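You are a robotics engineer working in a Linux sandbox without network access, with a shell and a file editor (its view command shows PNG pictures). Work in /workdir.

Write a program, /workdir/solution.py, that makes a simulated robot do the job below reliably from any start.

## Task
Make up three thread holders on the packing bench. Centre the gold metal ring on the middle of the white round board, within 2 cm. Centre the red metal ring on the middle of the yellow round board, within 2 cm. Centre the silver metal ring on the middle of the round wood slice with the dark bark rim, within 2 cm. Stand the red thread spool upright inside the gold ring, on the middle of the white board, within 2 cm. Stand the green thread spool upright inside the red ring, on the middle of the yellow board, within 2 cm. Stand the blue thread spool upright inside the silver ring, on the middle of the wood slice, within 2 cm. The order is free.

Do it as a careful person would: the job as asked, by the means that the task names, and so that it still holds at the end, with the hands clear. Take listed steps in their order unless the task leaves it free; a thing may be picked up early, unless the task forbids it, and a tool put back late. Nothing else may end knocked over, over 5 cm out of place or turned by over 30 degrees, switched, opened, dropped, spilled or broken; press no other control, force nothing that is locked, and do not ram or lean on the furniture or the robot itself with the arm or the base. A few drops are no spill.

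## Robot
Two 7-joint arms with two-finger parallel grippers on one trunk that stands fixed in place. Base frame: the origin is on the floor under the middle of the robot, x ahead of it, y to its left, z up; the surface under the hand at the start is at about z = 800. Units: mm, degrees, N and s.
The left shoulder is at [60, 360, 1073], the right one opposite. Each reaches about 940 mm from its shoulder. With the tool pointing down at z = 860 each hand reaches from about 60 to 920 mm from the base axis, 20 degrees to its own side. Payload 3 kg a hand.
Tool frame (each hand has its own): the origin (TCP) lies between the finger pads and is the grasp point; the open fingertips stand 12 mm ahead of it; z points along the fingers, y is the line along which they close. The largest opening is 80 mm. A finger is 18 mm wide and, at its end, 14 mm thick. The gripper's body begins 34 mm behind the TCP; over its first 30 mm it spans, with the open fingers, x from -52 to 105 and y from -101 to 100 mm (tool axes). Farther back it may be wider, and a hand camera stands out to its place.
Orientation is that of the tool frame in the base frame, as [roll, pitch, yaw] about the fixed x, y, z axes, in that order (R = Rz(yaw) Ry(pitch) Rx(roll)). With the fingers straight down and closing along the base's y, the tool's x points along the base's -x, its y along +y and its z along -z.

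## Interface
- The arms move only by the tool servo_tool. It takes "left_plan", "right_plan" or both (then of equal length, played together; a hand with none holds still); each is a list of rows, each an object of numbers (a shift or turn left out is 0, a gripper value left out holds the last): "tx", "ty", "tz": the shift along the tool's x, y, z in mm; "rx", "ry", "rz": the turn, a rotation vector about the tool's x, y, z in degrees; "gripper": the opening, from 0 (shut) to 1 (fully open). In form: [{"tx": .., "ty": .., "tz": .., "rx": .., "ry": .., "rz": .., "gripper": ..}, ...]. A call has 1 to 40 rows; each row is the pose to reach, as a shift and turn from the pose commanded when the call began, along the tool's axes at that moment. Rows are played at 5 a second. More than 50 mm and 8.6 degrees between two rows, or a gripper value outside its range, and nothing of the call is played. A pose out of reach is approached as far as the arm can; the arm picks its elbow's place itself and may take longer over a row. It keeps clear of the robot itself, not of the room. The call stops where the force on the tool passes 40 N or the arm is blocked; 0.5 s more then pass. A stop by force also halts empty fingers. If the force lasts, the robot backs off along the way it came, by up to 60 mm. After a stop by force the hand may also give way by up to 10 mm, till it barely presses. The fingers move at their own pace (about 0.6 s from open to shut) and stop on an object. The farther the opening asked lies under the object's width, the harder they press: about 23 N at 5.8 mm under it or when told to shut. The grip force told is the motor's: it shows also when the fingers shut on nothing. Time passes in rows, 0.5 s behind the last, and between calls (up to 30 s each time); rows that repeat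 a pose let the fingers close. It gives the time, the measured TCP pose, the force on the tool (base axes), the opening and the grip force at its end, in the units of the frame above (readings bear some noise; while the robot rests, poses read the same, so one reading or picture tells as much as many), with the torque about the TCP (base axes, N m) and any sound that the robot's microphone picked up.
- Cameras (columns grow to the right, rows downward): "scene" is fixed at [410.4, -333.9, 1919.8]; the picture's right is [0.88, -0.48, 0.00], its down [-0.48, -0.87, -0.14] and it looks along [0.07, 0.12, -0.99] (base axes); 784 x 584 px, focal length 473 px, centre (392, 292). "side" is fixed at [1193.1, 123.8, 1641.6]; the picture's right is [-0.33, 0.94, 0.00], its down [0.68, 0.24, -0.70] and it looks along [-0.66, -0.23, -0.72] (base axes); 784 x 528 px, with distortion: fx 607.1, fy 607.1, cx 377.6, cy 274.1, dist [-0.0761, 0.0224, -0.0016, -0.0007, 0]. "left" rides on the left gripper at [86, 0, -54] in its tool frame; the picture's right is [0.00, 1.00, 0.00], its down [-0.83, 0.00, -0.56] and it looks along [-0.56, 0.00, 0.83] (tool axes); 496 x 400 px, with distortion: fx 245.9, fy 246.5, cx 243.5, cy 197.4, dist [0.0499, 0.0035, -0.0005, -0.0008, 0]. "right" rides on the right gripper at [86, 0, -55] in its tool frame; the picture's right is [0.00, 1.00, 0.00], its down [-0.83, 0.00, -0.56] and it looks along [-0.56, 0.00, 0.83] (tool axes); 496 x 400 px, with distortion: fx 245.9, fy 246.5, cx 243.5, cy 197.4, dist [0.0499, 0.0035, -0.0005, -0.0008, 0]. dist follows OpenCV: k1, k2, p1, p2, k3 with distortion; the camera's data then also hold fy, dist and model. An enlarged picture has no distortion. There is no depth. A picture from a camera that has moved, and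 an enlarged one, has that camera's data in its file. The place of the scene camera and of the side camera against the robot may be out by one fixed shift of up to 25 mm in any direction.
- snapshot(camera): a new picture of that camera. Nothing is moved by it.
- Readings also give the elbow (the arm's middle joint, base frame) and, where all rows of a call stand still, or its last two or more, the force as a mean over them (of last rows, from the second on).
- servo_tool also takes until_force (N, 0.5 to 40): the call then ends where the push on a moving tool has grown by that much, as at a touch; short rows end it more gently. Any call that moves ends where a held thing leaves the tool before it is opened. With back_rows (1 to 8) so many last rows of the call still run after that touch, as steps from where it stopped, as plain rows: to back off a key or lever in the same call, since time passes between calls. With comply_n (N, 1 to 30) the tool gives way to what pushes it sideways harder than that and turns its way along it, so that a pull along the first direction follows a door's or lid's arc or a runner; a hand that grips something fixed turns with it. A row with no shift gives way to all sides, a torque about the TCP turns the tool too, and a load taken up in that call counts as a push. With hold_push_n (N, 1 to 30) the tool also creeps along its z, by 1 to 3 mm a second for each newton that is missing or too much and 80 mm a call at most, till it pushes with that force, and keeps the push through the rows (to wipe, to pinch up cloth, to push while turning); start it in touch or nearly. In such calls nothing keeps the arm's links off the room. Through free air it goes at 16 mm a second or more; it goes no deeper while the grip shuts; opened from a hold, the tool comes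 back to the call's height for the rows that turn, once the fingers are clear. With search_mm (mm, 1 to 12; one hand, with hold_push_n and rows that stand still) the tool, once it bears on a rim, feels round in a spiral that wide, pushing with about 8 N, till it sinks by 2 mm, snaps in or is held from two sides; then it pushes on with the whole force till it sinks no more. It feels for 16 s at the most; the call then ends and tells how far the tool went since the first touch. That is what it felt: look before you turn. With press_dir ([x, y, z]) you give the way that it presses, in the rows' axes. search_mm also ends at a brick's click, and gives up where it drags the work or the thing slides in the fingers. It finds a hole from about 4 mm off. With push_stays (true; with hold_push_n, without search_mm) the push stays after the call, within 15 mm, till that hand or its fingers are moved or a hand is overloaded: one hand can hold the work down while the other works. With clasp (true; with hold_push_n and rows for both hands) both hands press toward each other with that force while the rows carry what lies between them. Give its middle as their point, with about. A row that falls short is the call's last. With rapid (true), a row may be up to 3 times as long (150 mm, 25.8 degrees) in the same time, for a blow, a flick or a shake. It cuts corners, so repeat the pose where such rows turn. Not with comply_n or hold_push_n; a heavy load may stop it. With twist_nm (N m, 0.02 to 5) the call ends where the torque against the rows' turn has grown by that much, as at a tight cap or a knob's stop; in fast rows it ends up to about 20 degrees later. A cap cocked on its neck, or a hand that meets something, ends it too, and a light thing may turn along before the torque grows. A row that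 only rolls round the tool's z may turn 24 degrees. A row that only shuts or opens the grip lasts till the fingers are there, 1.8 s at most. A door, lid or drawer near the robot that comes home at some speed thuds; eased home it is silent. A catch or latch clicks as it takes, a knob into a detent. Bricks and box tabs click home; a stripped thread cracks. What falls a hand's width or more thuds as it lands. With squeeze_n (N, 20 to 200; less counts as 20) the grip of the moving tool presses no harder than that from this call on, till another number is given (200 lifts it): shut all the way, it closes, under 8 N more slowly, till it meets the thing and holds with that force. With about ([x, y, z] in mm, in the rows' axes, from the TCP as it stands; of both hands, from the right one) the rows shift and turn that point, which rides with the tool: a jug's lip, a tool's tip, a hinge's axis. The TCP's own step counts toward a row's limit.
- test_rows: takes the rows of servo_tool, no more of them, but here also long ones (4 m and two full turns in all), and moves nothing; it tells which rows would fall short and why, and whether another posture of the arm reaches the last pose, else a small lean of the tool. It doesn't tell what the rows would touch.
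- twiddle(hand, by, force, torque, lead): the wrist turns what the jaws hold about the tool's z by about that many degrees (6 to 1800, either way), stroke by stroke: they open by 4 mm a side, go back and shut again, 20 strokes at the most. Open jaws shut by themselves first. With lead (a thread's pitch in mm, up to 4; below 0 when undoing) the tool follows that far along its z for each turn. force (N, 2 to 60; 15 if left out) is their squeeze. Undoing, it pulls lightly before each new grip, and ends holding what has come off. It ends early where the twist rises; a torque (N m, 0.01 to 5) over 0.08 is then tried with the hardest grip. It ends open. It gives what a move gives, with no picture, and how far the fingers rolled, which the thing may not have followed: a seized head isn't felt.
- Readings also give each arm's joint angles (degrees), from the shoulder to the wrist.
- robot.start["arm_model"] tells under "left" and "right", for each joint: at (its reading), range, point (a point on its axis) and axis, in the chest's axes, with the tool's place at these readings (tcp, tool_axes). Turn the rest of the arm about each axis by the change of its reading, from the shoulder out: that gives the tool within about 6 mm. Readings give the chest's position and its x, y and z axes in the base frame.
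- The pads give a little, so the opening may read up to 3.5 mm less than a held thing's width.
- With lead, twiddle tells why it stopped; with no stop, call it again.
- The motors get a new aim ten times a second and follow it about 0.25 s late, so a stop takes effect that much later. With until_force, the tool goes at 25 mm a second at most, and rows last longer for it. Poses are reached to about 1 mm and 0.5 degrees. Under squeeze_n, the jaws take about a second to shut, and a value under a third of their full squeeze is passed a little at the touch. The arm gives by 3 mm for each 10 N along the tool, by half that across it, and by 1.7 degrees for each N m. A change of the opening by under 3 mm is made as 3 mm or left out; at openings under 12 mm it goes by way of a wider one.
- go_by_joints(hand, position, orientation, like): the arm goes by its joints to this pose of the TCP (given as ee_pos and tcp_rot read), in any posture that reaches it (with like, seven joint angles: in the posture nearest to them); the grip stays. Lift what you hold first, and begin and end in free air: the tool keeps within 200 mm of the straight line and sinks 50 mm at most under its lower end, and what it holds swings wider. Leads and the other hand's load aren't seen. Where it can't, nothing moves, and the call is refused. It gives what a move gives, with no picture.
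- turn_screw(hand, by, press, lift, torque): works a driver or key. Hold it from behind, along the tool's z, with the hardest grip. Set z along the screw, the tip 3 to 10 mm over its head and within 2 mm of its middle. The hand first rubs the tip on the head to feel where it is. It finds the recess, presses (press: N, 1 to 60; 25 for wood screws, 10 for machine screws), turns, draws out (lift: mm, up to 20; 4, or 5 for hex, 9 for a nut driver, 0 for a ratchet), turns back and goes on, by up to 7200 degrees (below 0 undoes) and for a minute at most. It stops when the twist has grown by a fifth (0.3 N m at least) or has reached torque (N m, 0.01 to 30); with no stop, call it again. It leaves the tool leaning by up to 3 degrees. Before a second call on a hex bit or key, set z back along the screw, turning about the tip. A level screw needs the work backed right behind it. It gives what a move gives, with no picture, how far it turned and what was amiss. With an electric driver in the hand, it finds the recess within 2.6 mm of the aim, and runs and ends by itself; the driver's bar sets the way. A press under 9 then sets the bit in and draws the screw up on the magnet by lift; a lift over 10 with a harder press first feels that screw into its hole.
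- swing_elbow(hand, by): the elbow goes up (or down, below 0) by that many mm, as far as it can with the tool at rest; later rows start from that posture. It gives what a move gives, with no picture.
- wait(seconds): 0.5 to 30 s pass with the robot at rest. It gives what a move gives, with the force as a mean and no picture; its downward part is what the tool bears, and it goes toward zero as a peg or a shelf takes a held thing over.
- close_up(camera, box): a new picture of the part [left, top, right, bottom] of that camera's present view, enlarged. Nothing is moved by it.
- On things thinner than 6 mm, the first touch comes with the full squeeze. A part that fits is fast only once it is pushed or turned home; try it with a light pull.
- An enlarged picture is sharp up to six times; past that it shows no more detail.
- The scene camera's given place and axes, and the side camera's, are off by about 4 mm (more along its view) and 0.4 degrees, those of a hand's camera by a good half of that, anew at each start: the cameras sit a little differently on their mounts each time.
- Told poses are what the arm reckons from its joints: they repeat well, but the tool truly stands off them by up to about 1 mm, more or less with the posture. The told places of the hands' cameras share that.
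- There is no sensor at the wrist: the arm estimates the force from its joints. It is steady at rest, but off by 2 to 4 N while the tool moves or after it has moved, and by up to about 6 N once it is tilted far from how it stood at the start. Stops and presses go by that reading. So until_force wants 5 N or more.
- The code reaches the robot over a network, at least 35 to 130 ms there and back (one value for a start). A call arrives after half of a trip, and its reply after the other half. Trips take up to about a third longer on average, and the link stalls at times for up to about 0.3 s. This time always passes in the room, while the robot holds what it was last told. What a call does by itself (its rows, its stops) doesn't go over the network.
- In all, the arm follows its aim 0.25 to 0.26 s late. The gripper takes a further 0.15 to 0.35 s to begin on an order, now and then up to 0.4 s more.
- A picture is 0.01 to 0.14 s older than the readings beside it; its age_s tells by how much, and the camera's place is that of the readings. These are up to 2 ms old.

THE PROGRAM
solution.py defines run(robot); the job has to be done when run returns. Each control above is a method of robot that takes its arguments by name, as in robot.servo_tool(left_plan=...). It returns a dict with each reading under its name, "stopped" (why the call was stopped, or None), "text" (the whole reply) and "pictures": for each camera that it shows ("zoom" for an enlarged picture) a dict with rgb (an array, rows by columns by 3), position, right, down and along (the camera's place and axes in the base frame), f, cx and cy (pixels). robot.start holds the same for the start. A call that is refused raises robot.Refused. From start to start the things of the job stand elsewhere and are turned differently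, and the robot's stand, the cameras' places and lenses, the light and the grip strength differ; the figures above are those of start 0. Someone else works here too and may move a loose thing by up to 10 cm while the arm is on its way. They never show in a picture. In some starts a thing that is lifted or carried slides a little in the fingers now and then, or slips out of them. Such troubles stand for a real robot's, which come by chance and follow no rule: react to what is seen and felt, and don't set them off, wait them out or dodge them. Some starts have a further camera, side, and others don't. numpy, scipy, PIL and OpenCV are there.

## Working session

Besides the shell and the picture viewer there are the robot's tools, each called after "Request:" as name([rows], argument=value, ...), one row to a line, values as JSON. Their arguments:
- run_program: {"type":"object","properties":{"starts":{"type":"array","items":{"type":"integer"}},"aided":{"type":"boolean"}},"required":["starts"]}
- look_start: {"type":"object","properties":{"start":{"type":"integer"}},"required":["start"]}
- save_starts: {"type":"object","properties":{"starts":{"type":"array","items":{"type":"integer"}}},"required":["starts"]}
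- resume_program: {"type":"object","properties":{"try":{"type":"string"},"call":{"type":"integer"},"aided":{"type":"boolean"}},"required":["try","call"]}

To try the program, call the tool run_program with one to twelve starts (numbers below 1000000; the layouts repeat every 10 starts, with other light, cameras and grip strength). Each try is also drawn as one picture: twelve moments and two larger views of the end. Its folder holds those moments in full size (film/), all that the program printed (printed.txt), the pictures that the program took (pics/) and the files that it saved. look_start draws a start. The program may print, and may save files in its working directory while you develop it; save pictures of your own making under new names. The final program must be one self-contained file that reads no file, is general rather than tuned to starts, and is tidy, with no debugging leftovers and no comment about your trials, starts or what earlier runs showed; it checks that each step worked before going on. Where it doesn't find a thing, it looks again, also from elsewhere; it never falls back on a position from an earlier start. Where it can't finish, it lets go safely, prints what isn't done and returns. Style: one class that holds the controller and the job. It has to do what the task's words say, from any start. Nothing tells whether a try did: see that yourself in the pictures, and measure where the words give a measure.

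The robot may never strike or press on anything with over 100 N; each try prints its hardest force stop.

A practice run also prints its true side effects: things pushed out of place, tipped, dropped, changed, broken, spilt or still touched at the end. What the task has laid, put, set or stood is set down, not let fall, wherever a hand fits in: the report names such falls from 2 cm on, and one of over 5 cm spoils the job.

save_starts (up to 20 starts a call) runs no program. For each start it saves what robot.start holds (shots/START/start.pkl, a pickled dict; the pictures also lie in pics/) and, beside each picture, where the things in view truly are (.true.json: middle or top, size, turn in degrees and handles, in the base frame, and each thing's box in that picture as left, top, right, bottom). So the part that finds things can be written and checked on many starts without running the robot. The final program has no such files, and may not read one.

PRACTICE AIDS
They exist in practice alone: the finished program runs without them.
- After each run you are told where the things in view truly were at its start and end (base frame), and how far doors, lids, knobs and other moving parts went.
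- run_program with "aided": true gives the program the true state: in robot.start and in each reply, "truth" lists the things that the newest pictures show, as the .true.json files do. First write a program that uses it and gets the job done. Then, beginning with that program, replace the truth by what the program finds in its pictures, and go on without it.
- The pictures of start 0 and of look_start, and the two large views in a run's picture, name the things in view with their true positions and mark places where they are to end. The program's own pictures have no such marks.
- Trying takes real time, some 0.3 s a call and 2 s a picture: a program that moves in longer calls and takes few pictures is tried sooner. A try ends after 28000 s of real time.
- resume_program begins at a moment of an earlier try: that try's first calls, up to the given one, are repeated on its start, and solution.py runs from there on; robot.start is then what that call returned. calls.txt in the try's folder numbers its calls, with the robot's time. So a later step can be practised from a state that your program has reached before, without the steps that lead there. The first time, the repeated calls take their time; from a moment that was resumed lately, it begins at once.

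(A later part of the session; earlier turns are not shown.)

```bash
                    rel = R.inv().apply(np.subtract(t['centre'], rep[held.hand + '_ee_pos']))
                    rel = ' in-hand %s' % rel.round(1) if np.linalg.norm(rel) < 45 else ' FAR'
                print('      TRUE%s %s %s -> %s tilt %s%s' % ('' if held else ' MOVED', t['name'], o['centre'], t['centre'], t['tilt'], rel))
            self.T.append(t)
    def __getattr__(self, k):
        f = getattr(self._r, k)
        def call(**kw):
            rep = f(**kw); self.n += 1
            if k == 'servo_tool':
                hs = [h for h in ('left', 'right') if h + '_plan' in kw]
                print('  #%d t=%.1f' % (self.n, rep['t']), *['%s[%d] %s w%.1f Fz%.1f' % (h[0], len(kw[h + '_plan']), np.round(rep[h + '_ee_pos'], 1), rep[h + '_grip_width'], rep[h + '_ft_force'][2]) for h in hs], (rep['stopped'] or '')[:75], rep.get('sound', ''))
            if k == 'test_rows': print('  #%d test' % self.n, rep['text'][:150])
            if k == 'snapshot':
                j = self.job
                self.log.append(dict(n=self.n, hand=kw['camera'], pic=rep['pictures'][kw['camera']], truth=rep.get('truth'),
                    reading={a: b for a, b in j.reading.items() if a not in ('pictures', 'truth', 'text', 'arm_model')},
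                    places={a: tuple(b) for a, b in j.places.items()}, held=j.held and dict(vars(j.held)), err=dict(j.camera_errors)))
            if k != 'test_rows': self._truth(rep, k)
            return rep
        return call
def _wrap(name, after=None):
    f = getattr(ThreadHolderJob, name)
    def g(self, *a, **k):
        if not after: print(name.upper(), *[np.round(x, 1) if isinstance(x, np.ndarray) else x for x in a if not callable(x)])
        r = f(self, *a, **k)
        if after: print('   ', name, after(self, a, r))
        return r
    setattr(ThreadHolderJob, name, g)
def _pl(p): return '%s s%.2f%s' % (p.centre.round(1), p.score, '' if is_upright(p) else ' axis %s' % p.axis.round(2))
for _n in ('advance', 'recover', 'stand_up', 'move_aside', 'lay_in_the_open'): _wrap(_n)
_wrap('survey', lambda s, a, r: '\n      '.join(['edge %s' % (GRID[0, ::90, 0] - s.from_edge[0, ::90])] + [k + ' ' + _pl(p) for k, p in s.places.items()]))
_wrap('look', lambda s, a, r: '#%d ' % s.robot.n + ', '.join(k + ' ' + _pl(s.places[k]) for k in a[1:]))
_wrap('aim', lambda s, a, r: '#%d ' % s.robot.n + ', '.join(k + ' ' + _pl(s.places[k]) for k in (BOARD_OF[a[0]], RING_OF.get(a[0])) if k))
_wrap('calibrate', lambda s, a, r: s.camera_errors)
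_wrap('grasp_pose', lambda s, a, r: r.round(1))
_wrap('plan_stand', lambda s, a, r: r)
_wrap('measure_held', lambda s, a, r: (s.held.offset.round(1), s.held.axis.round(2)))
def run(robot):
    spy = _Spy(robot); job = ThreadHolderJob(spy); spy.job = job
    t0 = _time.time()
    try:
        HOOK(job) if 'HOOK' in globals() else job.run()
    finally:
        print('cpu %.0f real %.0f' % (_time.process_time(), _time.time() - t0))
        _pickle.dump(dict(log=spy.log, clutter=job.clutter, T=spy.T), open('log.pkl', 'wb'))
E
cat > dev/t2.py <<'E'
import sys; sys.path.insert(0,'/workdir')
from data import *; from core import *
import time, core
from mont import mont
class Fake:
    Refused=KeyError
    def __init__(s,log): s.log=log; s.i=0; s.start=log[0]['now']
    def snapshot(s,camera):
        e=s.log[s.i]; s.i+=1; assert e['hand']==camera; s.job.reading.update(e['now']); return {'pictures':{camera:e['pic']}}
ims=[]
for st in range(20,30):
    r=Fake(pickle.load(open(f'/workdir/runs/007_start{st}/log.pkl','rb'))); j=ThreadHolderJob(r); r.job=j; j.move_both=lambda p:None
    t0=time.time(); j.survey(); T=truth(st)
    print(st,'%.1fs'%(time.time()-t0),GRID[0,::90,0]-j.from_edge[0,::90],' '.join('%.0f/%.2f'%(apart(j.places[k].centre,T[k]),j.places[k].score) if k in j.places else 'NONE' for k in T),[j.grasp_pose(k,j.resting(k,T[BOARD_OF[k]],UP))[3].item() for k in BOARD_OF])
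    ims.append(cv2.applyColorMap(np.clip((j.heights(None)-800)*2.1,0,255).astype(np.uint8),cv2.COLORMAP_TURBO))
mont(ims[:6],'/workdir/view/a.png',2,738,266)
E
python3 dev/t2.py
```

```text
20 7.0s [505. 505. 505. 505. 505.] 3/0.70 3/0.92 4/0.77 3/0.91 1/0.73 2/0.77 3/0.76 3/0.81 3/0.78 3/0.73 [0.0, 0.0, 0.0, 0.0, 0.0, 0.0]
21 7.3s [505. 500. 500. 505. 505.] 3/0.71 4/0.86 5/0.77 5/0.87 3/0.79 4/0.81 4/0.75 5/0.79 4/0.77 5/0.71 [20.0, 0.0, 0.0, 0.0, 0.0, 0.0]
22 8.2s [505. 505. 505. 505. 505.] 2/0.70 2/0.90 2/0.79 1/0.91 3/0.69 3/0.80 4/0.73 2/0.86 2/0.77 3/0.71 [0.0, 0.0, 0.0, -10.0, 0.0, 0.0]
23 7.2s [505. 505. 505. 505. 505.] 5/0.77 4/0.89 2/0.83 4/0.83 7/0.76 4/0.78 5/0.78 7/0.83 5/0.78 4/0.72 [0.0, 0.0, 0.0, 0.0, 0.0, 0.0]
24 9.8s [500. 500. 500. 510. 510.] 3/0.69 1/0.92 3/0.66 1/0.90 4/0.69 4/0.78 1/0.71 2/0.72 4/0.76 1/0.55 [20.0, 0.0, 0.0, 0.0, 20.0, 0.0]
25 8.2s [500. 500. 500. 500. 500.] 5/0.73 6/0.90 6/0.73 6/0.92 4/0.72 4/0.78 5/0.75 6/0.81 5/0.75 5/0.67 [0.0, 0.0, 0.0, 0.0, 0.0, -10.0]
26 8.4s [505. 505. 505. 505. 505.] 3/0.72 3/0.92 2/0.78 1/0.92 4/0.66 3/0.78 4/0.59 2/0.81 3/0.81 2/0.73 [30.0, 0.0, 0.0, 0.0, 0.0, 0.0]
27 7.5s [505. 505. 505. 505. 505.] 1/0.71 1/0.91 1/0.75 1/0.92 3/0.73 3/0.77 2/0.76 1/0.77 2/0.75 2/0.69 [0.0, 0.0, 0.0, -10.0, 0.0, 0.0]
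28 8.3s [505. 505. 455. 505. 505.] 1/0.73 1/0.91 2/0.74 1/0.90 4/0.71 3/0.78 0/0.76 1/0.81 2/0.76 2/0.71 [10.0, 90.0, 0.0, 10.0, 0.0, -30.0]
29 6.1s [500. 500. 500. 505. 510.] 5/0.72 5/0.92 4/0.79 5/0.90 5/0.69 6/0.77 6/0.79 6/0.85 6/0.78 5/0.71 [0.0, 0.0, 0.0, 10.0, 0.0, 0.0]
```

View /workdir/view/a.png

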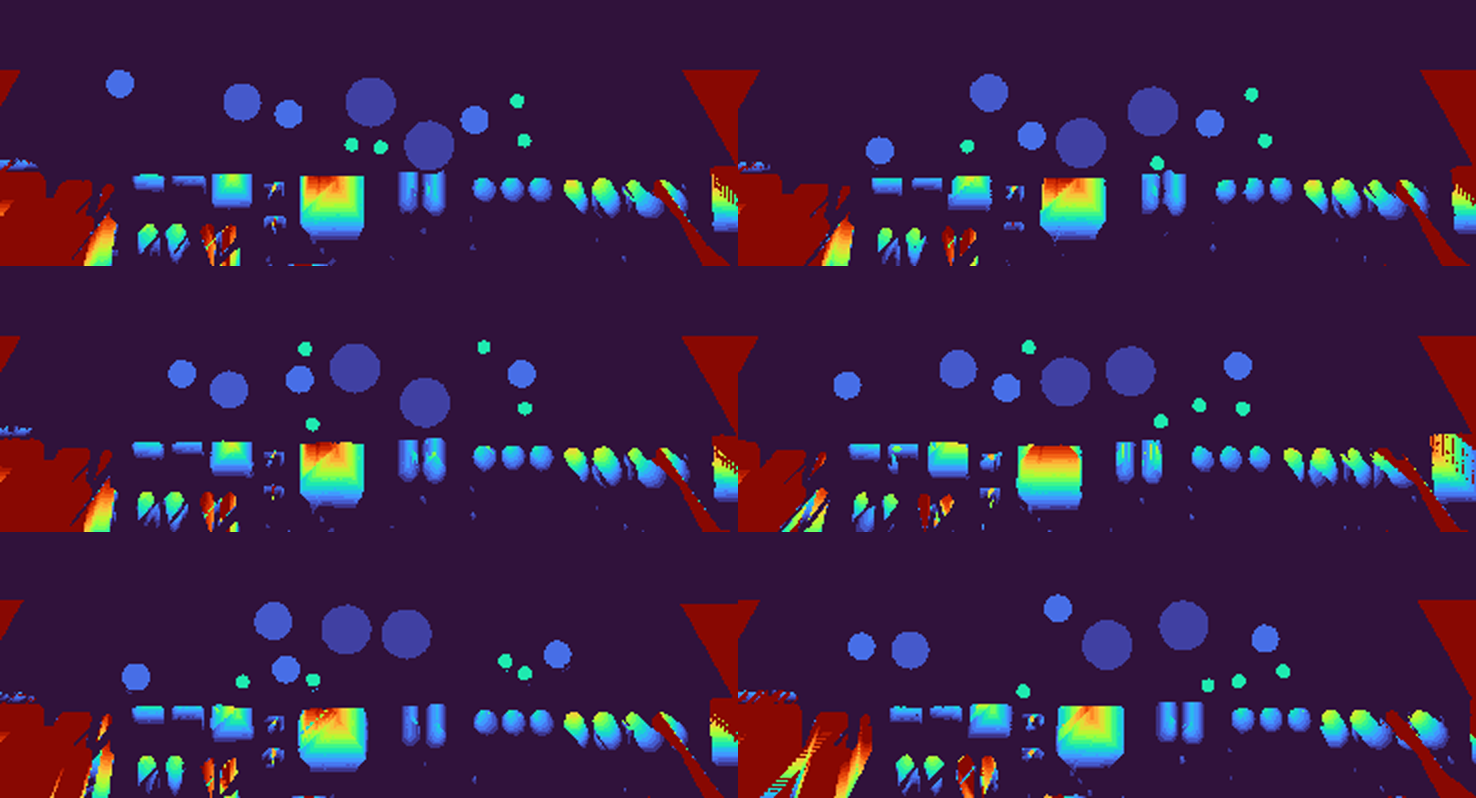

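```bash
cd /workdir; ls; wc -l core.py dev/*.py; cat core.py
```

```text
base.py
core.py
dev
exp1.py
mont.py
pics
runs
shots
solution.py
start0
view
  966 core.py
   41 dev/col.py
   21 dev/col2.py
   21 dev/data.py
    3 dev/g.py
   65 dev/hooks.py
   13 dev/mont.py
   35 dev/t1.py
   16 dev/t2.py
  176 dev/vision.py
 1357 total
"""Make up three thread holders: a ring centred on each board and a spool upright inside each ring.

The hand cameras find the things by sliding sketches of their known shapes over colour maps, and
chart how high everything else on the bench may be. The job is a loop that takes the next thing
that is out of place, moves it, and looks again, until a fresh survey shows all six in place.

Lengths are in mm and angles in degrees, in the base frame. A hand's pose is [x, y, z, yaw, pitch]:
with both angles 0 the fingers point down and the camera is on the robot's side, and a positive
pitch raises the camera.
"""
from collections import Counter, namedtuple
from types import SimpleNamespace

import cv2
import numpy as np
from scipy import ndimage, sparse
from scipy.sparse.csgraph import dijkstra
from scipy.spatial.transform import Rotation

Shape = namedtuple("Shape", "kind colour radius height")
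Place = namedtuple("Place", "centre axis score")

THINGS = {
    "white board": Shape("board", "white", 60.0, 8.0),
    "yellow board": Shape("board", "yellow", 60.0, 8.0),
    "wood slice": Shape("board", "bark", 45.0, 12.0),
    "gold ring": Shape("ring", "yellow", 32.3, 16.0),
    "red ring": Shape("ring", "red", 32.3, 16.0),
    "silver ring": Shape("ring", "grey", 32.3, 16.0),
    "red spool": Shape("spool", "red", 14.8, 42.0),
    "green spool": Shape("spool", "green", 14.8, 42.0),
    "blue spool": Shape("spool", "blue", 14.8, 42.0),
    "yellow spool": Shape("spool", "yellow", 14.8, 42.0),
}
BOARD_OF = {"gold ring": "white board", "red ring": "yellow board", "silver ring": "wood slice",
            "red spool": "white board", "green spool": "yellow board", "blue spool": "wood slice"}
RING_OF = {"red spool": "gold ring", "green spool": "red ring", "blue spool": "silver ring"}
RING_BORE = 27.0

BENCH_Z = 800.0
TRAVEL_Z = 925.0
SURVEY_Z = 1080.0
SHOULDERS = {"left": np.array([60.0, 360.0]), "right": np.array([60.0, -360.0])}
PARKED = {"left": np.array([450.0, 520.0, SURVEY_Z, 0, 0]), "right": np.array([450.0, -520.0, SURVEY_Z, 0, 0])}
REACH = 785.0
# Each survey: the hands' x and yaw, and the y of the left and the right hand at each station.
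SURVEYS = ((540, 0, ((60, -580), (270, -340), (480, -100))),
           (640, 0, ((600, 0), (380, -220), (160, -460), (-20, -700))),
           (620, 50, ((100, -560), (320, -320), (540, -80))))

OPENING = {"ring": 80.0, "spool": 52.0}
GRIP_ABOVE_CENTRE = {"ring": 8.0, "spool": 12.0}
CLEARANCE = 14.0
TOUCH_N = 6.0
TOLERANCE = 13.0
TRIES = 8
SURE, LIKELY = 0.62, 0.45

CELL = 5.0
GRID = np.stack(np.meshgrid(np.arange(340, 1001, CELL), np.arange(-920, 921, CELL), indexing="ij"), axis=-1)
LEVELS = BENCH_Z + np.arange(0, 121, 6.0)
UP = np.array([0.0, 0.0, 1.0])
CIRCLE = np.array([[np.cos(a), np.sin(a)] for a in np.linspace(0, 2 * np.pi, 24, endpoint=False)])


class Setback(Exception):
    """A step did not go as planned; the job looks again and goes on from what it sees."""


# Geometry

def heading(yaw):
    return np.array([np.cos(np.radians(yaw)), np.sin(np.radians(yaw)), 0.0])


def yaw_of(direction):
    return np.degrees(np.arctan2(direction[1], direction[0]))


def apart(a, b):
    """The level distance between points."""
    return np.linalg.norm(np.asarray(a)[..., :2] - np.asarray(b)[..., :2], axis=-1)


def rotation_of(pose):
    return Rotation.from_euler("ZY", [pose[3], pose[4] + 180], degrees=True)


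def at_height(pose, z):
    return np.r_[pose[:2], z, pose[3:]]


def line(start, end, step, rows=1):
    """Poses from start to end, at most step apart and within the arm's turn per row."""
    change = end - start
    rows = max(rows, np.linalg.norm(change[:3]) / step, np.linalg.norm(change[3:]) / 7.5)
    return np.linspace(start, end, int(np.ceil(rows)) + 1)[1:]


def cylinder(centre, axis, radius, low, high):
    """Points on both rims of a cylinder."""
    side = np.cross(axis, [1.0, 0, 0] if abs(axis[0]) < 0.8 else UP)
    side /= np.linalg.norm(side)
    rim = centre + radius * CIRCLE @ np.array([side, np.cross(axis, side)])
    return np.vstack([rim + low * axis, rim + high * axis])


def outline(name, place, margin=0.0):
    half = THINGS[name].height / 2 + margin
    return cylinder(place.centre, place.axis, THINGS[name].radius + margin, -half, half)


def rest_height(shape, axis):
    """How high a thing's centre is over its lowest point."""
    return shape.height / 2 * abs(axis[2]) + shape.radius * np.linalg.norm(axis[:2])


def is_upright(place):
    return abs(place.axis[2]) > 0.97


def block(xs, ys, zs, spacing=7.0):
    """Points that fill a box."""
    spans = [np.linspace(low, high, int(np.ceil(abs(high - low) / spacing)) + 1) for low, high in (xs, ys, zs)]
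    return np.stack(np.meshgrid(*spans), axis=-1).reshape(-1, 3)


def finger_points(opening, side):
    """One finger in the tool frame: its pad, and the link that slants back to the gripper's body."""
    inner = opening / 2
    return [block((-9, 9), (side * inner, side * (inner + 14)), (-10, 12)),
            np.vstack([block((-10, 10), (side * (inner + out), side * (inner + out + 13)), (z, z))
                       for out, z in ((3, -10), (7, -20), (12, -30), (14, -40))])]


def hand_points(opening):
    """The hand in the tool frame: fingers, body, the block opposite the camera, camera and wrist."""
    return np.vstack(finger_points(opening, 1) + finger_points(opening, -1) + [
        block((-22, 22), (-101, 101), (-34, -34)), block((-24, 24), (-101, 101), (-120, -60), 16),
        block((-52, -28), (-17, 17), (-88, -52), 10), block((30, 80), (-6, 6), (-80, -80)),
        block((78, 98), (-16, 16), (-54, -54)), block((90, 111), (-16, 16), (-72, -72)),
        block((-46, 46), (-46, 46), (-220, -115), 23)])


# Pictures

def ramp(values, zero, one):
    return np.clip((values - zero) / (one - zero), 0, 1).astype(np.float32)


def colour_maps(rgb):
    """Rate each pixel from 0 to 1 for each colour, judged against the bench's own tan."""
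    logs = np.log(cv2.GaussianBlur(rgb.astype(np.float32), (0, 0), 0.7) + 10)
    light = logs[..., :2].mean(axis=2)
    red, blue = logs[..., 0] - logs[..., 1], logs[..., 2] - logs[..., 1]
    counts, reds, blues = np.histogram2d(red[::2, ::2].ravel(), blue[::2, ::2].ravel(), 40,
                                         [[0.02, 0.42], [-0.55, -0.15]])
    i, j = np.unravel_index(ndimage.gaussian_filter(counts, 1).argmax(), counts.shape)
    tan = np.hypot(red - reds[i:i + 2].mean(), blue - blues[j:j + 2].mean()) < 0.05
    if tan.any():
        light, red, blue = (plane - np.median(plane[tan]) for plane in (light, red, blue))
    off_tan = cv2.GaussianBlur(np.hypot(red, blue), (0, 0), 0.8)
    pale = (2 * blue - red) / 0.75
    grey = ramp(pale, 0.25, 0.6) * ramp(pale, 1.8, 1.4) * ramp(np.abs(2 * red + blue), 0.45, 0.25)
    shade = cv2.morphologyEx(light, cv2.MORPH_BLACKHAT, np.ones((31, 31), np.uint8))
    return {
        "bare": ramp(off_tan, 0.09, 0.05) * ramp(light, -1.0, -0.7),
        "bark": ramp(shade, 0.3, 0.7) * ramp(off_tan, 0.5, 0.35) * (1 - grey),
        "grey": grey,
        "white": grey * ramp(light, -0.6, -0.3),
        "yellow": ramp(blue, -0.2, -0.5) * ramp(red, -0.3, -0.15) * ramp(red, 0.65, 0.45),
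        "red": ramp(red, 0.3, 0.55) * ramp(blue, -0.5, -0.3),
        "green": ramp(red, -0.18, -0.38) * ramp(blue, 0.25, 0.05),
        "blue": ramp(blue, 0.38, 0.55) * ramp(red, -0.05, -0.2),
    }


def make_view(picture, correction):
    """An undistorted picture as colour maps, with its projection and a mask of the pixels that count."""
    lens = np.array([[picture["f"], 0, picture["cx"]],
                     [0, picture.get("fy", picture["f"]), picture["cy"]], [0, 0, 1]])
    dist = np.asarray(picture.get("dist", np.zeros(5)), float)
    rgb = np.ascontiguousarray(picture["rgb"])
    seen = cv2.undistort(np.ones(rgb.shape[:2], np.float32), lens, dist) > 0.99
    return SimpleNamespace(position=picture["position"] + correction, focal=picture["f"],
                           matrix=lens @ np.array([picture["right"], picture["down"], picture["along"]]),
                           seen=seen.astype(np.float32), maps=colour_maps(cv2.undistort(rgb, lens, dist)))


def to_pixels(view, points):
    rays = (points - view.position) @ view.matrix.T
    return rays[..., :2] / np.maximum(rays[..., 2:], 1.0)


def to_level(view, pixel, z):
    """The point at height z that a pixel shows."""
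    ray = np.linalg.solve(view.matrix, [pixel[0], pixel[1], 1.0])
    return view.position + ray * (z - view.position[2]) / min(ray[2], -0.05)


def paint(canvas, pixels, value):
    """Fill the convex hull of the pixels."""
    hull = cv2.convexHull(np.round(np.clip(pixels, -2000, 2000) * 8).astype(np.int32))
    cv2.fillConvexPoly(canvas, hull, value, cv2.LINE_8, 3)
    return canvas


def sketch(view, shape, centre, axis):
    """How a thing would look there: its patch's corner and a (colour, part, surround) for each part."""
    radius, half = shape.radius, shape.height / 2
    axis = axis if axis @ (view.position - centre) > 0 else -axis
    depth = view.matrix[2] @ (centre - view.position)
    if depth < 1.5 * radius:
        return None
    band = int(max(3, round(4 * view.focal / depth)))
    pixels = to_pixels(view, cylinder(centre, axis, radius, -half, half))
    corner = np.floor(pixels.min(axis=0)).astype(int) - band
    size = np.ceil(pixels.max(axis=0)).astype(int) + band + 1 - corner
    if size.max() > 450 or (corner + size < 0).any() or (corner > view.seen.shape[::-1]).any():
        return None

    def solid(r, low, high):
        rims = to_pixels(view, cylinder(centre, axis, r, low, high))
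        return paint(np.zeros(size[::-1], np.uint8), rims - corner, 1) > 0

    def around(mask):
        disc = cv2.getStructuringElement(cv2.MORPH_ELLIPSE, (2 * band + 1, 2 * band + 1))
        return (cv2.dilate(mask.astype(np.uint8), disc) > 0) & ~mask

    if shape.kind == "spool":
        near = solid(radius, half - 3, half)
        thread = solid(radius - 2, 3 - half, half - 3) & ~near
        flanges = near | (solid(radius, -half, 3 - half) & ~thread)
        if thread.sum() < 0.3 * near.sum():
            return None
        return corner, [(shape.colour, thread, around(thread)), ("white", flanges, around(flanges) & thread)]
    body = solid(radius, -half, half)
    if shape.kind == "ring":
        mouth = solid(RING_BORE, half, half)
        wall = body & ~(mouth & solid(RING_BORE, -half, -half))
        # A silver ring's inner wall mirrors what it lies on.
        return corner, [(shape.colour, body & ~mouth if shape.colour == "grey" else wall, around(wall))]
    if shape.colour == "bark":
        face = solid(radius - 2.5, half, half)
        rim = face & ~solid(radius - 8, half, half)
        return corner, [("bark", body & ~face, around(body) | rim), ("bare", rim, None)]
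    return corner, [(shape.colour, body & ~solid(radius - 12, half, half), around(body))]


def match(view, shape, centre, axis, reach, least_share=0.6):
    """Slide a thing's sketch up to reach pixels over the view: the best Place, or None if out of sight."""
    drawn = sketch(view, shape, centre, axis)
    if drawn is None:
        return None
    corner, parts = drawn
    height, width = parts[0][1].shape
    shift = np.array([[1, 0, reach - corner[0]], [0, 1, reach - corner[1]]], float)

    def window(plane):
        return cv2.warpAffine(plane, shift, (width + 2 * reach, height + 2 * reach), flags=cv2.INTER_NEAREST)

    def mean_and_share(plane, mask):
        mask = mask.astype(np.float32)
        count = cv2.matchTemplate(seen, mask, cv2.TM_CCORR)
        return cv2.matchTemplate(plane, mask, cv2.TM_CCORR) / np.maximum(count, 1), count / max(mask.sum(), 1)

    seen = window(view.seen)
    score, in_sight = 1.0, True
    for colour, part, surround in parts:
        plane = window(view.maps[colour]) * seen
        inside, share = mean_and_share(plane, part)
        outside = 0 if surround is None else mean_and_share(plane, surround)[0]
        score = score * np.clip(inside - outside, 0, 1) ** (1 / len(parts))
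        in_sight = in_sight & (share > least_share)
    if not in_sight[reach, reach]:
        return None
    row, column = np.unravel_index((score * in_sight).argmax(), score.shape)
    if score[row, column] * in_sight[row, column] == 0:
        return Place(centre, axis, 0.0)
    pixel = to_pixels(view, centre) + [column - reach, row - reach]
    return Place(to_level(view, pixel, centre[2]), axis, float(score[row, column]))


def best_of(places):
    return max(filter(None, places), key=lambda place: place.score, default=None)


def tipped_axes(shape):
    """The directions of a thing's axis to try when it does not stand level."""
    tilts, yaws = ((90,), range(0, 180, 20)) if shape.kind == "spool" else ((16,), range(0, 360, 60))
    return [np.sin(np.radians(tilt)) * heading(yaw) + np.cos(np.radians(tilt)) * UP
            for tilt in tilts for yaw in yaws]


# The chart of the bench: grids of heights

def cell_of(points):
    index = np.round((np.asarray(points)[..., :2] - GRID[0, 0]) / CELL).astype(int)
    index = np.clip(index, 0, np.array(GRID.shape[:2]) - 1)
    return index[..., 0], index[..., 1]


def footprint(points):
    return paint(np.zeros(GRID.shape[:2], np.uint8), (points[:, :2] - GRID[0, 0])[:, ::-1] / CELL, 1) > 0


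def widen(heights, radius):
    cells = 2 * int(round(radius / CELL)) + 1
    return cv2.dilate(heights, cv2.getStructuringElement(cv2.MORPH_ELLIPSE, (cells, cells)))


def highest_possible(view):
    """For each cell, the lowest level at which the view sees past it to bare bench."""
    bare = cv2.medianBlur(view.maps["bare"], 3) * view.seen
    heights = np.full(GRID.shape[:2], LEVELS[-1], np.float32)
    for z in LEVELS[LEVELS < view.position[2] - 30][::-1]:
        pixels = to_pixels(view, np.dstack([GRID, np.full(GRID.shape[:2], z)])).astype(np.float32)
        heights[cv2.remap(bare, np.clip(pixels, -9, 9999), None, cv2.INTER_LINEAR) > 0.5] = z
    return heights


def overlaps(heights, points, pose):
    """How far each of the tool's points lies under the charted heights at this pose."""
    placed = pose[:3] + rotation_of(pose).apply(points)
    return heights[cell_of(placed)] - placed[:, 2]


def cheapest_route(costs, start, end):
    """The cheapest way between two points over a grid of costs, as a smooth list of points."""
    index = np.arange(costs.size).reshape(costs.shape)
    edges = [(index[:-1], index[1:], 1), (index[:, :-1], index[:, 1:], 1),
             (index[:-1, :-1], index[1:, 1:], 2 ** 0.5), (index[:-1, 1:], index[1:, :-1], 2 ** 0.5)]
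    tails, heads = (np.concatenate([edge[k].ravel() for edge in edges]) for k in (0, 1))
    lengths = np.concatenate([np.full(edge[0].size, edge[2]) for edge in edges])
< truncated lines 358-684 >
... reach, the roomy and near ones first."""
        room = CELL * ndimage.distance_transform_edt((self.heights(name) < BENCH_Z + 3) & (self.from_edge > 10))
        usable = room > THINGS[name].radius + 15
        for hand in hands:
            usable &= apart(GRID, SHOULDERS[hand]) < REACH - 15
        usable[1::2], usable[:, 1::2] = False, False
        if not usable.any():
            raise Setback(f"there is no free spot for the {name}")
        cost = apart(GRID, near) - 4 * np.minimum(room, THINGS[name].radius + 45)
        return GRID[usable][np.argsort(cost[usable])]

    def goal(self, name):
        """Where a thing's centre belongs: on its board's middle, and for a spool also mid in its ring."""
        centre = self.places[BOARD_OF[name]].centre
        if name in RING_OF:
            centre = 0.25 * centre + 0.75 * self.places[RING_OF[name]].centre
        return self.resting(name, centre, UP)

    def in_place(self, name):
        involved = [name, BOARD_OF[name]] + ([RING_OF[name]] if name in RING_OF else [])
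        if not all(thing in self.places for thing in involved):
            return False
        place = self.places[name]
        return is_upright(place) and all(apart(place.centre, self.places[thing].centre) < TOLERANCE
                                         for thing in involved)

    def things_at(self, points, *ignored):
        """The rings and spools of the job that stand within the outline of these points."""
        area = footprint(points)
        return [name for name in BOARD_OF if name in self.places and name not in ignored
                and (area & footprint(outline(name, self.places[name]))).any()]

    # Handling

    def pick(self, hand, name, plan):
        """Take a thing at the pose that plan() gives, looking at it afresh at each stage of the way down."""
        shape = THINGS[name]
        opening = OPENING[shape.kind]
        if hand not in self.camera_errors:
            self.calibrate(hand, name)
        pose = plan()
        self.travel(hand, np.r_[pose[:2], TRAVEL_Z, pose[3], 0], opening)
        self.confirm(hand, name, 25)
        pose = plan()
        heights = widen(self.heights(None), 10)
        ready = pose[2] + max(overlaps(heights, hand_points(opening), pose).max() + 12, 40)
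        if abs(pose[3] - self.pose(hand)[3]) > 15 or pose[4]:
            self.move(hand, at_height(pose, max(ready, TRAVEL_Z)))
        self.move(hand, at_height(pose, ready), 25)
        if not pose[4]:
            pose[:2] += self.confirm(hand, name, 8)
            self.move(hand, at_height(pose, ready))
        if self.lower(hand, pose, 5) and self.pose(hand)[2] > pose[2] + 3:
            raise Setback(f"the hand met something on its way down to the {name}")
        place = self.places[name]
        if not pose[4]:
            found = match(self.photograph(hand), shape, place.centre, place.axis, 24)
            if found is None or found.score < 0.35:
                raise Setback(f"the {name} is not between the fingers")
        self.set_opening(hand, 0)
        width = self.opening(hand)
        if abs(width - 2 * shape.radius) > 6:
            self.set_opening(hand, opening)
            raise Setback(f"the fingers did not get the {name}")
        position, rotation = self.measured(hand)
        self.held = SimpleNamespace(name=name, hand=hand, width=width, axis=rotation.inv().apply(place.axis),
                                    offset=rotation.inv().apply(place.centre - position) * [1, 0, 1])
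        del self.places[name]

    def confirm(self, hand, name, allowed):
        """Look at a thing and tell how far it is off its last place, which may not be much."""
        before = self.places[name]
        self.look(hand, name)
        now = self.places[name]
        if apart(before.centre, now.centre) > allowed or abs(before.axis @ now.axis) < 0.9:
            raise Setback(f"the {name} has moved")
        return (now.centre - before.centre)[:2]

    def load_points(self):
        """The hand with the held thing, in the tool frame."""
        held, shape = self.held, THINGS[self.held.name]
        half = shape.height / 2
        return np.vstack([hand_points(held.width)] + [cylinder(held.offset, held.axis, r, -half, half)
                                                      for r in np.linspace(0, shape.radius, 5)])

    def pose_to_put(self, centre, yaw, pitch):
        """The hand's pose that has the held thing's centre at this point."""
        return np.r_[centre - rotation_of([0, 0, 0, yaw, pitch]).apply(self.held.offset), yaw, pitch]

    def carry(self, end, headroom=CLEARANCE):
        """Take the held thing to over a pose: low, and around other things, so that a drop does little harm."""
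        hand, shape = self.held.hand, THINGS[self.held.name]
        start, heights = self.pose(hand), self.heights(None)
        costs = 1 + 8 * ramp(self.from_edge, 70, 20) + 50 * (apart(GRID, SHOULDERS[hand]) > REACH)
        for margin, weight in ((30, 0.15), (12, 0.3)):
            costs = costs + weight * (widen(heights, shape.radius + margin) - BENCH_Z)
        route = cheapest_route(costs, start, end)
        along = np.r_[0, np.cumsum(apart(route[1:], route[:-1]))]
        marks = np.linspace(0, along[-1], len(line(start, end, np.inf, along[-1] / 14)) + 1)
        path = np.linspace(start, end, len(marks))
        path[:, :2] = np.transpose([np.interp(marks, along, route[:, k]) for k in (0, 1)])
        heights, points = widen(heights, 8), self.load_points()
        levels = np.array([pose[2] + overlaps(heights, points, pose).max() + CLEARANCE for pose in path])
        levels[-1] += headroom - CLEARANCE
        levels = ndimage.maximum_filter1d(levels, 3)
        path[:, 2] = [np.max(levels - 0.5 * np.abs(marks - mark)) for mark in marks]
        self.follow({hand: np.vstack([line(start, path[0], 10), path[1:]])})

    def aim(self, name):
        """With the thing held over its board, look where the board and the ring now are."""
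        hand = self.held.hand
        targets = [BOARD_OF[name]] + ([RING_OF[name]] if name in RING_OF else [])
        for z in (None, TRAVEL_Z):
            if z:
                self.move(hand, at_height(self.pose(hand), z), 15)
            view = self.photograph(hand)
            self.measure_held(view)
            for target in targets:
                last = self.places[target]
                found = match(view, THINGS[target], last.centre, last.axis, 30, 0.25)
                found = found and match(view, THINGS[target], found.centre, last.axis, 6, 0.25)
                if not (found and found.score > LIKELY):
                    found = z and self.find(target, [view], within=200)
                if not found:
                    break
                self.note(target, found)
            else:
                return
        raise Setback(f"the place for the {name} is not where it was")

    def put(self, point):
        """Set the held thing down by feel with its centre over this point, and let go."""
        held, shape = self.held, THINGS[self.held.name]
        hand, place = held.hand, self.held_place()
        over = self.pose_to_put(np.r_[point[:2], place.centre[2]], *self.pose(hand)[3:])
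        self.move(hand, over, 10)
        rest = self.resting(held.name, point, place.axis)
        down = at_height(over, over[2] + rest[2] - place.centre[2])
        self.lower(hand, at_height(down, down[2] - 5), 2.5)
        if self.pose(hand)[2] > down[2] + 10:
            self.move(hand, over, 10)
            raise Setback(f"the {held.name} met something on its way down")
        self.release()

    def release(self):
        """Open the fingers and lift them off."""
        held, place = self.held, self.held_place()
        self.held = None
        self.places[held.name] = place._replace(axis=UP) if abs(place.axis[2]) > 0.8 else place
        self.feet[held.name] = place.centre - place.axis * THINGS[held.name].height / 2
        self.set_opening(held.hand, OPENING[THINGS[held.name].kind])
        self.withdraw(held.hand)

    def withdraw(self, hand):
        """Take the fingers back along their own length and up, and turn the hand upright."""
        pose = self.pose(hand)
        if abs(pose[4]) > 10:
            back = rotation_of(pose).apply([0, 0, -35]) + 10 * UP
            self.move(hand, pose + np.r_[back, 0, 0], 10)
        self.rise(hand)
        if abs(pose[4]) > 2:
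            self.move(hand, np.r_[pose[:2], max(pose[2], TRAVEL_Z), pose[3], 0])

    def move_to_goal(self, name):
        hand = self.hand_for(self.places[name].centre, self.goal(name))
        self.pick(hand, name, lambda: self.grasp_pose(name, self.goal(name)))
        for _ in range(3):
            goal = self.goal(name)
            self.carry(self.pose_to_put(goal, self.pose(hand)[3], 0), 26 if name not in RING_OF else CLEARANCE)
            self.aim(name)
            if name in RING_OF and not self.in_place(RING_OF[name]):
                raise Setback(f"the {RING_OF[name]} is no longer in place")
            if apart(goal, self.goal(name)) < 12:
                self.put(self.goal(name))
                self.look(hand, name, BOARD_OF[name])
                return
        raise Setback(f"the {BOARD_OF[name]} does not stay put")

    def move_aside(self, name, near, hands=()):
        """Put a thing down on a free spot near a point, where the given hands reach it too."""
        place = self.places[name]
        hand = self.hand_for(place.centre)
        spot = self.resting(name, self.free_spots(name, near, {hand, *hands})[0], place.axis)
        self.pick(hand, name, lambda: self.grasp_pose(name, spot))
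        self.carry(self.pose_to_put(spot, self.pose(hand)[3], 0))
        self.put(spot)
        self.look(hand, name)

    def tilted_grasp(self, name, pitch):
        """The pose that takes a lying spool near its top end, with the wrist leaning over that end."""
        place = self.places[name]
        return np.r_[place.centre + 10 * place.axis + 3 * UP, yaw_of(place.axis * np.sign(pitch)), pitch]

    def plan_stand(self, name):
        """A hand, its pitch at the grasp, and the pose at which the spool then stands; or None."""
        place, points = self.places[name], hand_points(OPENING["spool"])
        heights = widen(self.heights(name), 5)
        hand = self.hand_for(place.centre)
        for pitch, swung in ((-30, 60), (48, -42), (-20, 65)):
            grasp = self.tilted_grasp(name, pitch)
            if abs(grasp[3]) > 125 or overlaps(heights, points, grasp).max() > 0:
                continue
            spots = self.free_spots(name, place.centre, [hand])[:400]
            stands = (np.r_[spot, BENCH_Z + 31, grasp[3], swung] for spot in spots)
            stands = [stand for stand in stands if overlaps(heights, points, stand).max() < -2]
            for stand in stands[:60:20]:
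                if self.can_reach(hand, [at_height(grasp, TRAVEL_Z), grasp, at_height(stand, 860), stand]):
                    return hand, pitch, stand
        return None

    def stand_up(self, name):
        """Stand a fallen spool on its foot: take it with a leaning hand and swing that a quarter turn."""
        place = self.places[name]
        hand = self.hand_for(place.centre)
        self.travel(hand, np.r_[place.centre[:2], TRAVEL_Z, 0, 0])
        self.confirm(hand, name, 25)
        plan = self.plan_stand(name)
        if plan is None:
            self.lay_in_the_open(name)
            return
        hand, pitch, stand = plan
        self.pick(hand, name, lambda: self.tilted_grasp(name, pitch))
        self.carry(np.r_[stand[:4], pitch])
        self.carry(stand)
        self.put(stand)
        self.look(hand, name)

    def lay_in_the_open(self, name):
        """Lay a fallen spool on a free spot, with its top end toward the robot, where a hand can lean."""
        place = self.places[name]
        hand = self.hand_for(place.centre)
        spot = self.resting(name, self.free_spots(name, place.centre, [hand])[0], place.axis)
        self.pick(hand, name, lambda: self.grasp_pose(name, spot))
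        self.carry(self.pose_to_put(spot, 0, 0))
        self.put(spot)
        self.look(hand, name)

    def advance(self, name):
        """Bring a thing one step nearer to its place."""
        place, goal = self.places[name], self.goal(name)
        if THINGS[name].kind == "spool" and not is_upright(place):
            rings = [thing for thing in self.things_at(outline(name, place, 4), name) if thing not in RING_OF]
            if rings:
                self.move_aside(rings[0], place.centre)
            else:
                self.stand_up(name)
            return
        in_the_way = self.things_at(outline(name, Place(goal, UP, 1), 5), name, RING_OF.get(name))
        if in_the_way:
            self.move_aside(in_the_way[0], goal)
        elif self.stretch(place.centre, goal) > REACH:
            self.move_aside(name, (place.centre + goal) / 2, [self.hand_for(goal)])
        else:
            self.move_to_goal(name)

    def recover(self, name):
        """After a setback: empty the hands, lift them clear, and look for the thing nearby."""
        if self.held:
            held = self.held
            spot = self.free_spots(held.name, self.held_place().centre, [held.hand])[0]
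            self.carry(self.pose_to_put(np.r_[spot, BENCH_Z], *self.pose(held.hand)[3:]))
            self.put(spot)
        for hand in SHOULDERS:
            self.withdraw(hand)

    # The job

    def next_thing(self, tries):
        """The first ring, or else spool, that is out of place and can be worked on."""
        for name, board in BOARD_OF.items():
            ready = name in self.places and board in self.places and (
                name not in RING_OF or self.in_place(RING_OF[name]))
            if ready and tries[name] < TRIES and not self.in_place(name):
                return name
        return None

    def work(self):
        tries = Counter()
        surveyed, setback = False, True
        for _ in range(4 * TRIES * len(BOARD_OF)):
            name = self.next_thing(tries)
            try:
                if setback:
                    self.recover(name)
                if setback or not (name or surveyed):
                    self.survey()
                    surveyed, setback = True, False
                elif name:
                    tries[name] += 1
                    surveyed = False
                    self.advance(name)
                else:
                    return
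            except (Setback, self.robot.Refused) as trouble:
                print(f"Setback: {trouble}")
                setback = True

    def run(self):
        self.work()
        self.move_both(PARKED)
        undone = [name for name in BOARD_OF if not self.in_place(name)]
        print(f"Not done: {', '.join(undone)}" if undone else "All three thread holders are made up.")


def run(robot):
    ThreadHolderJob(robot).run()
```

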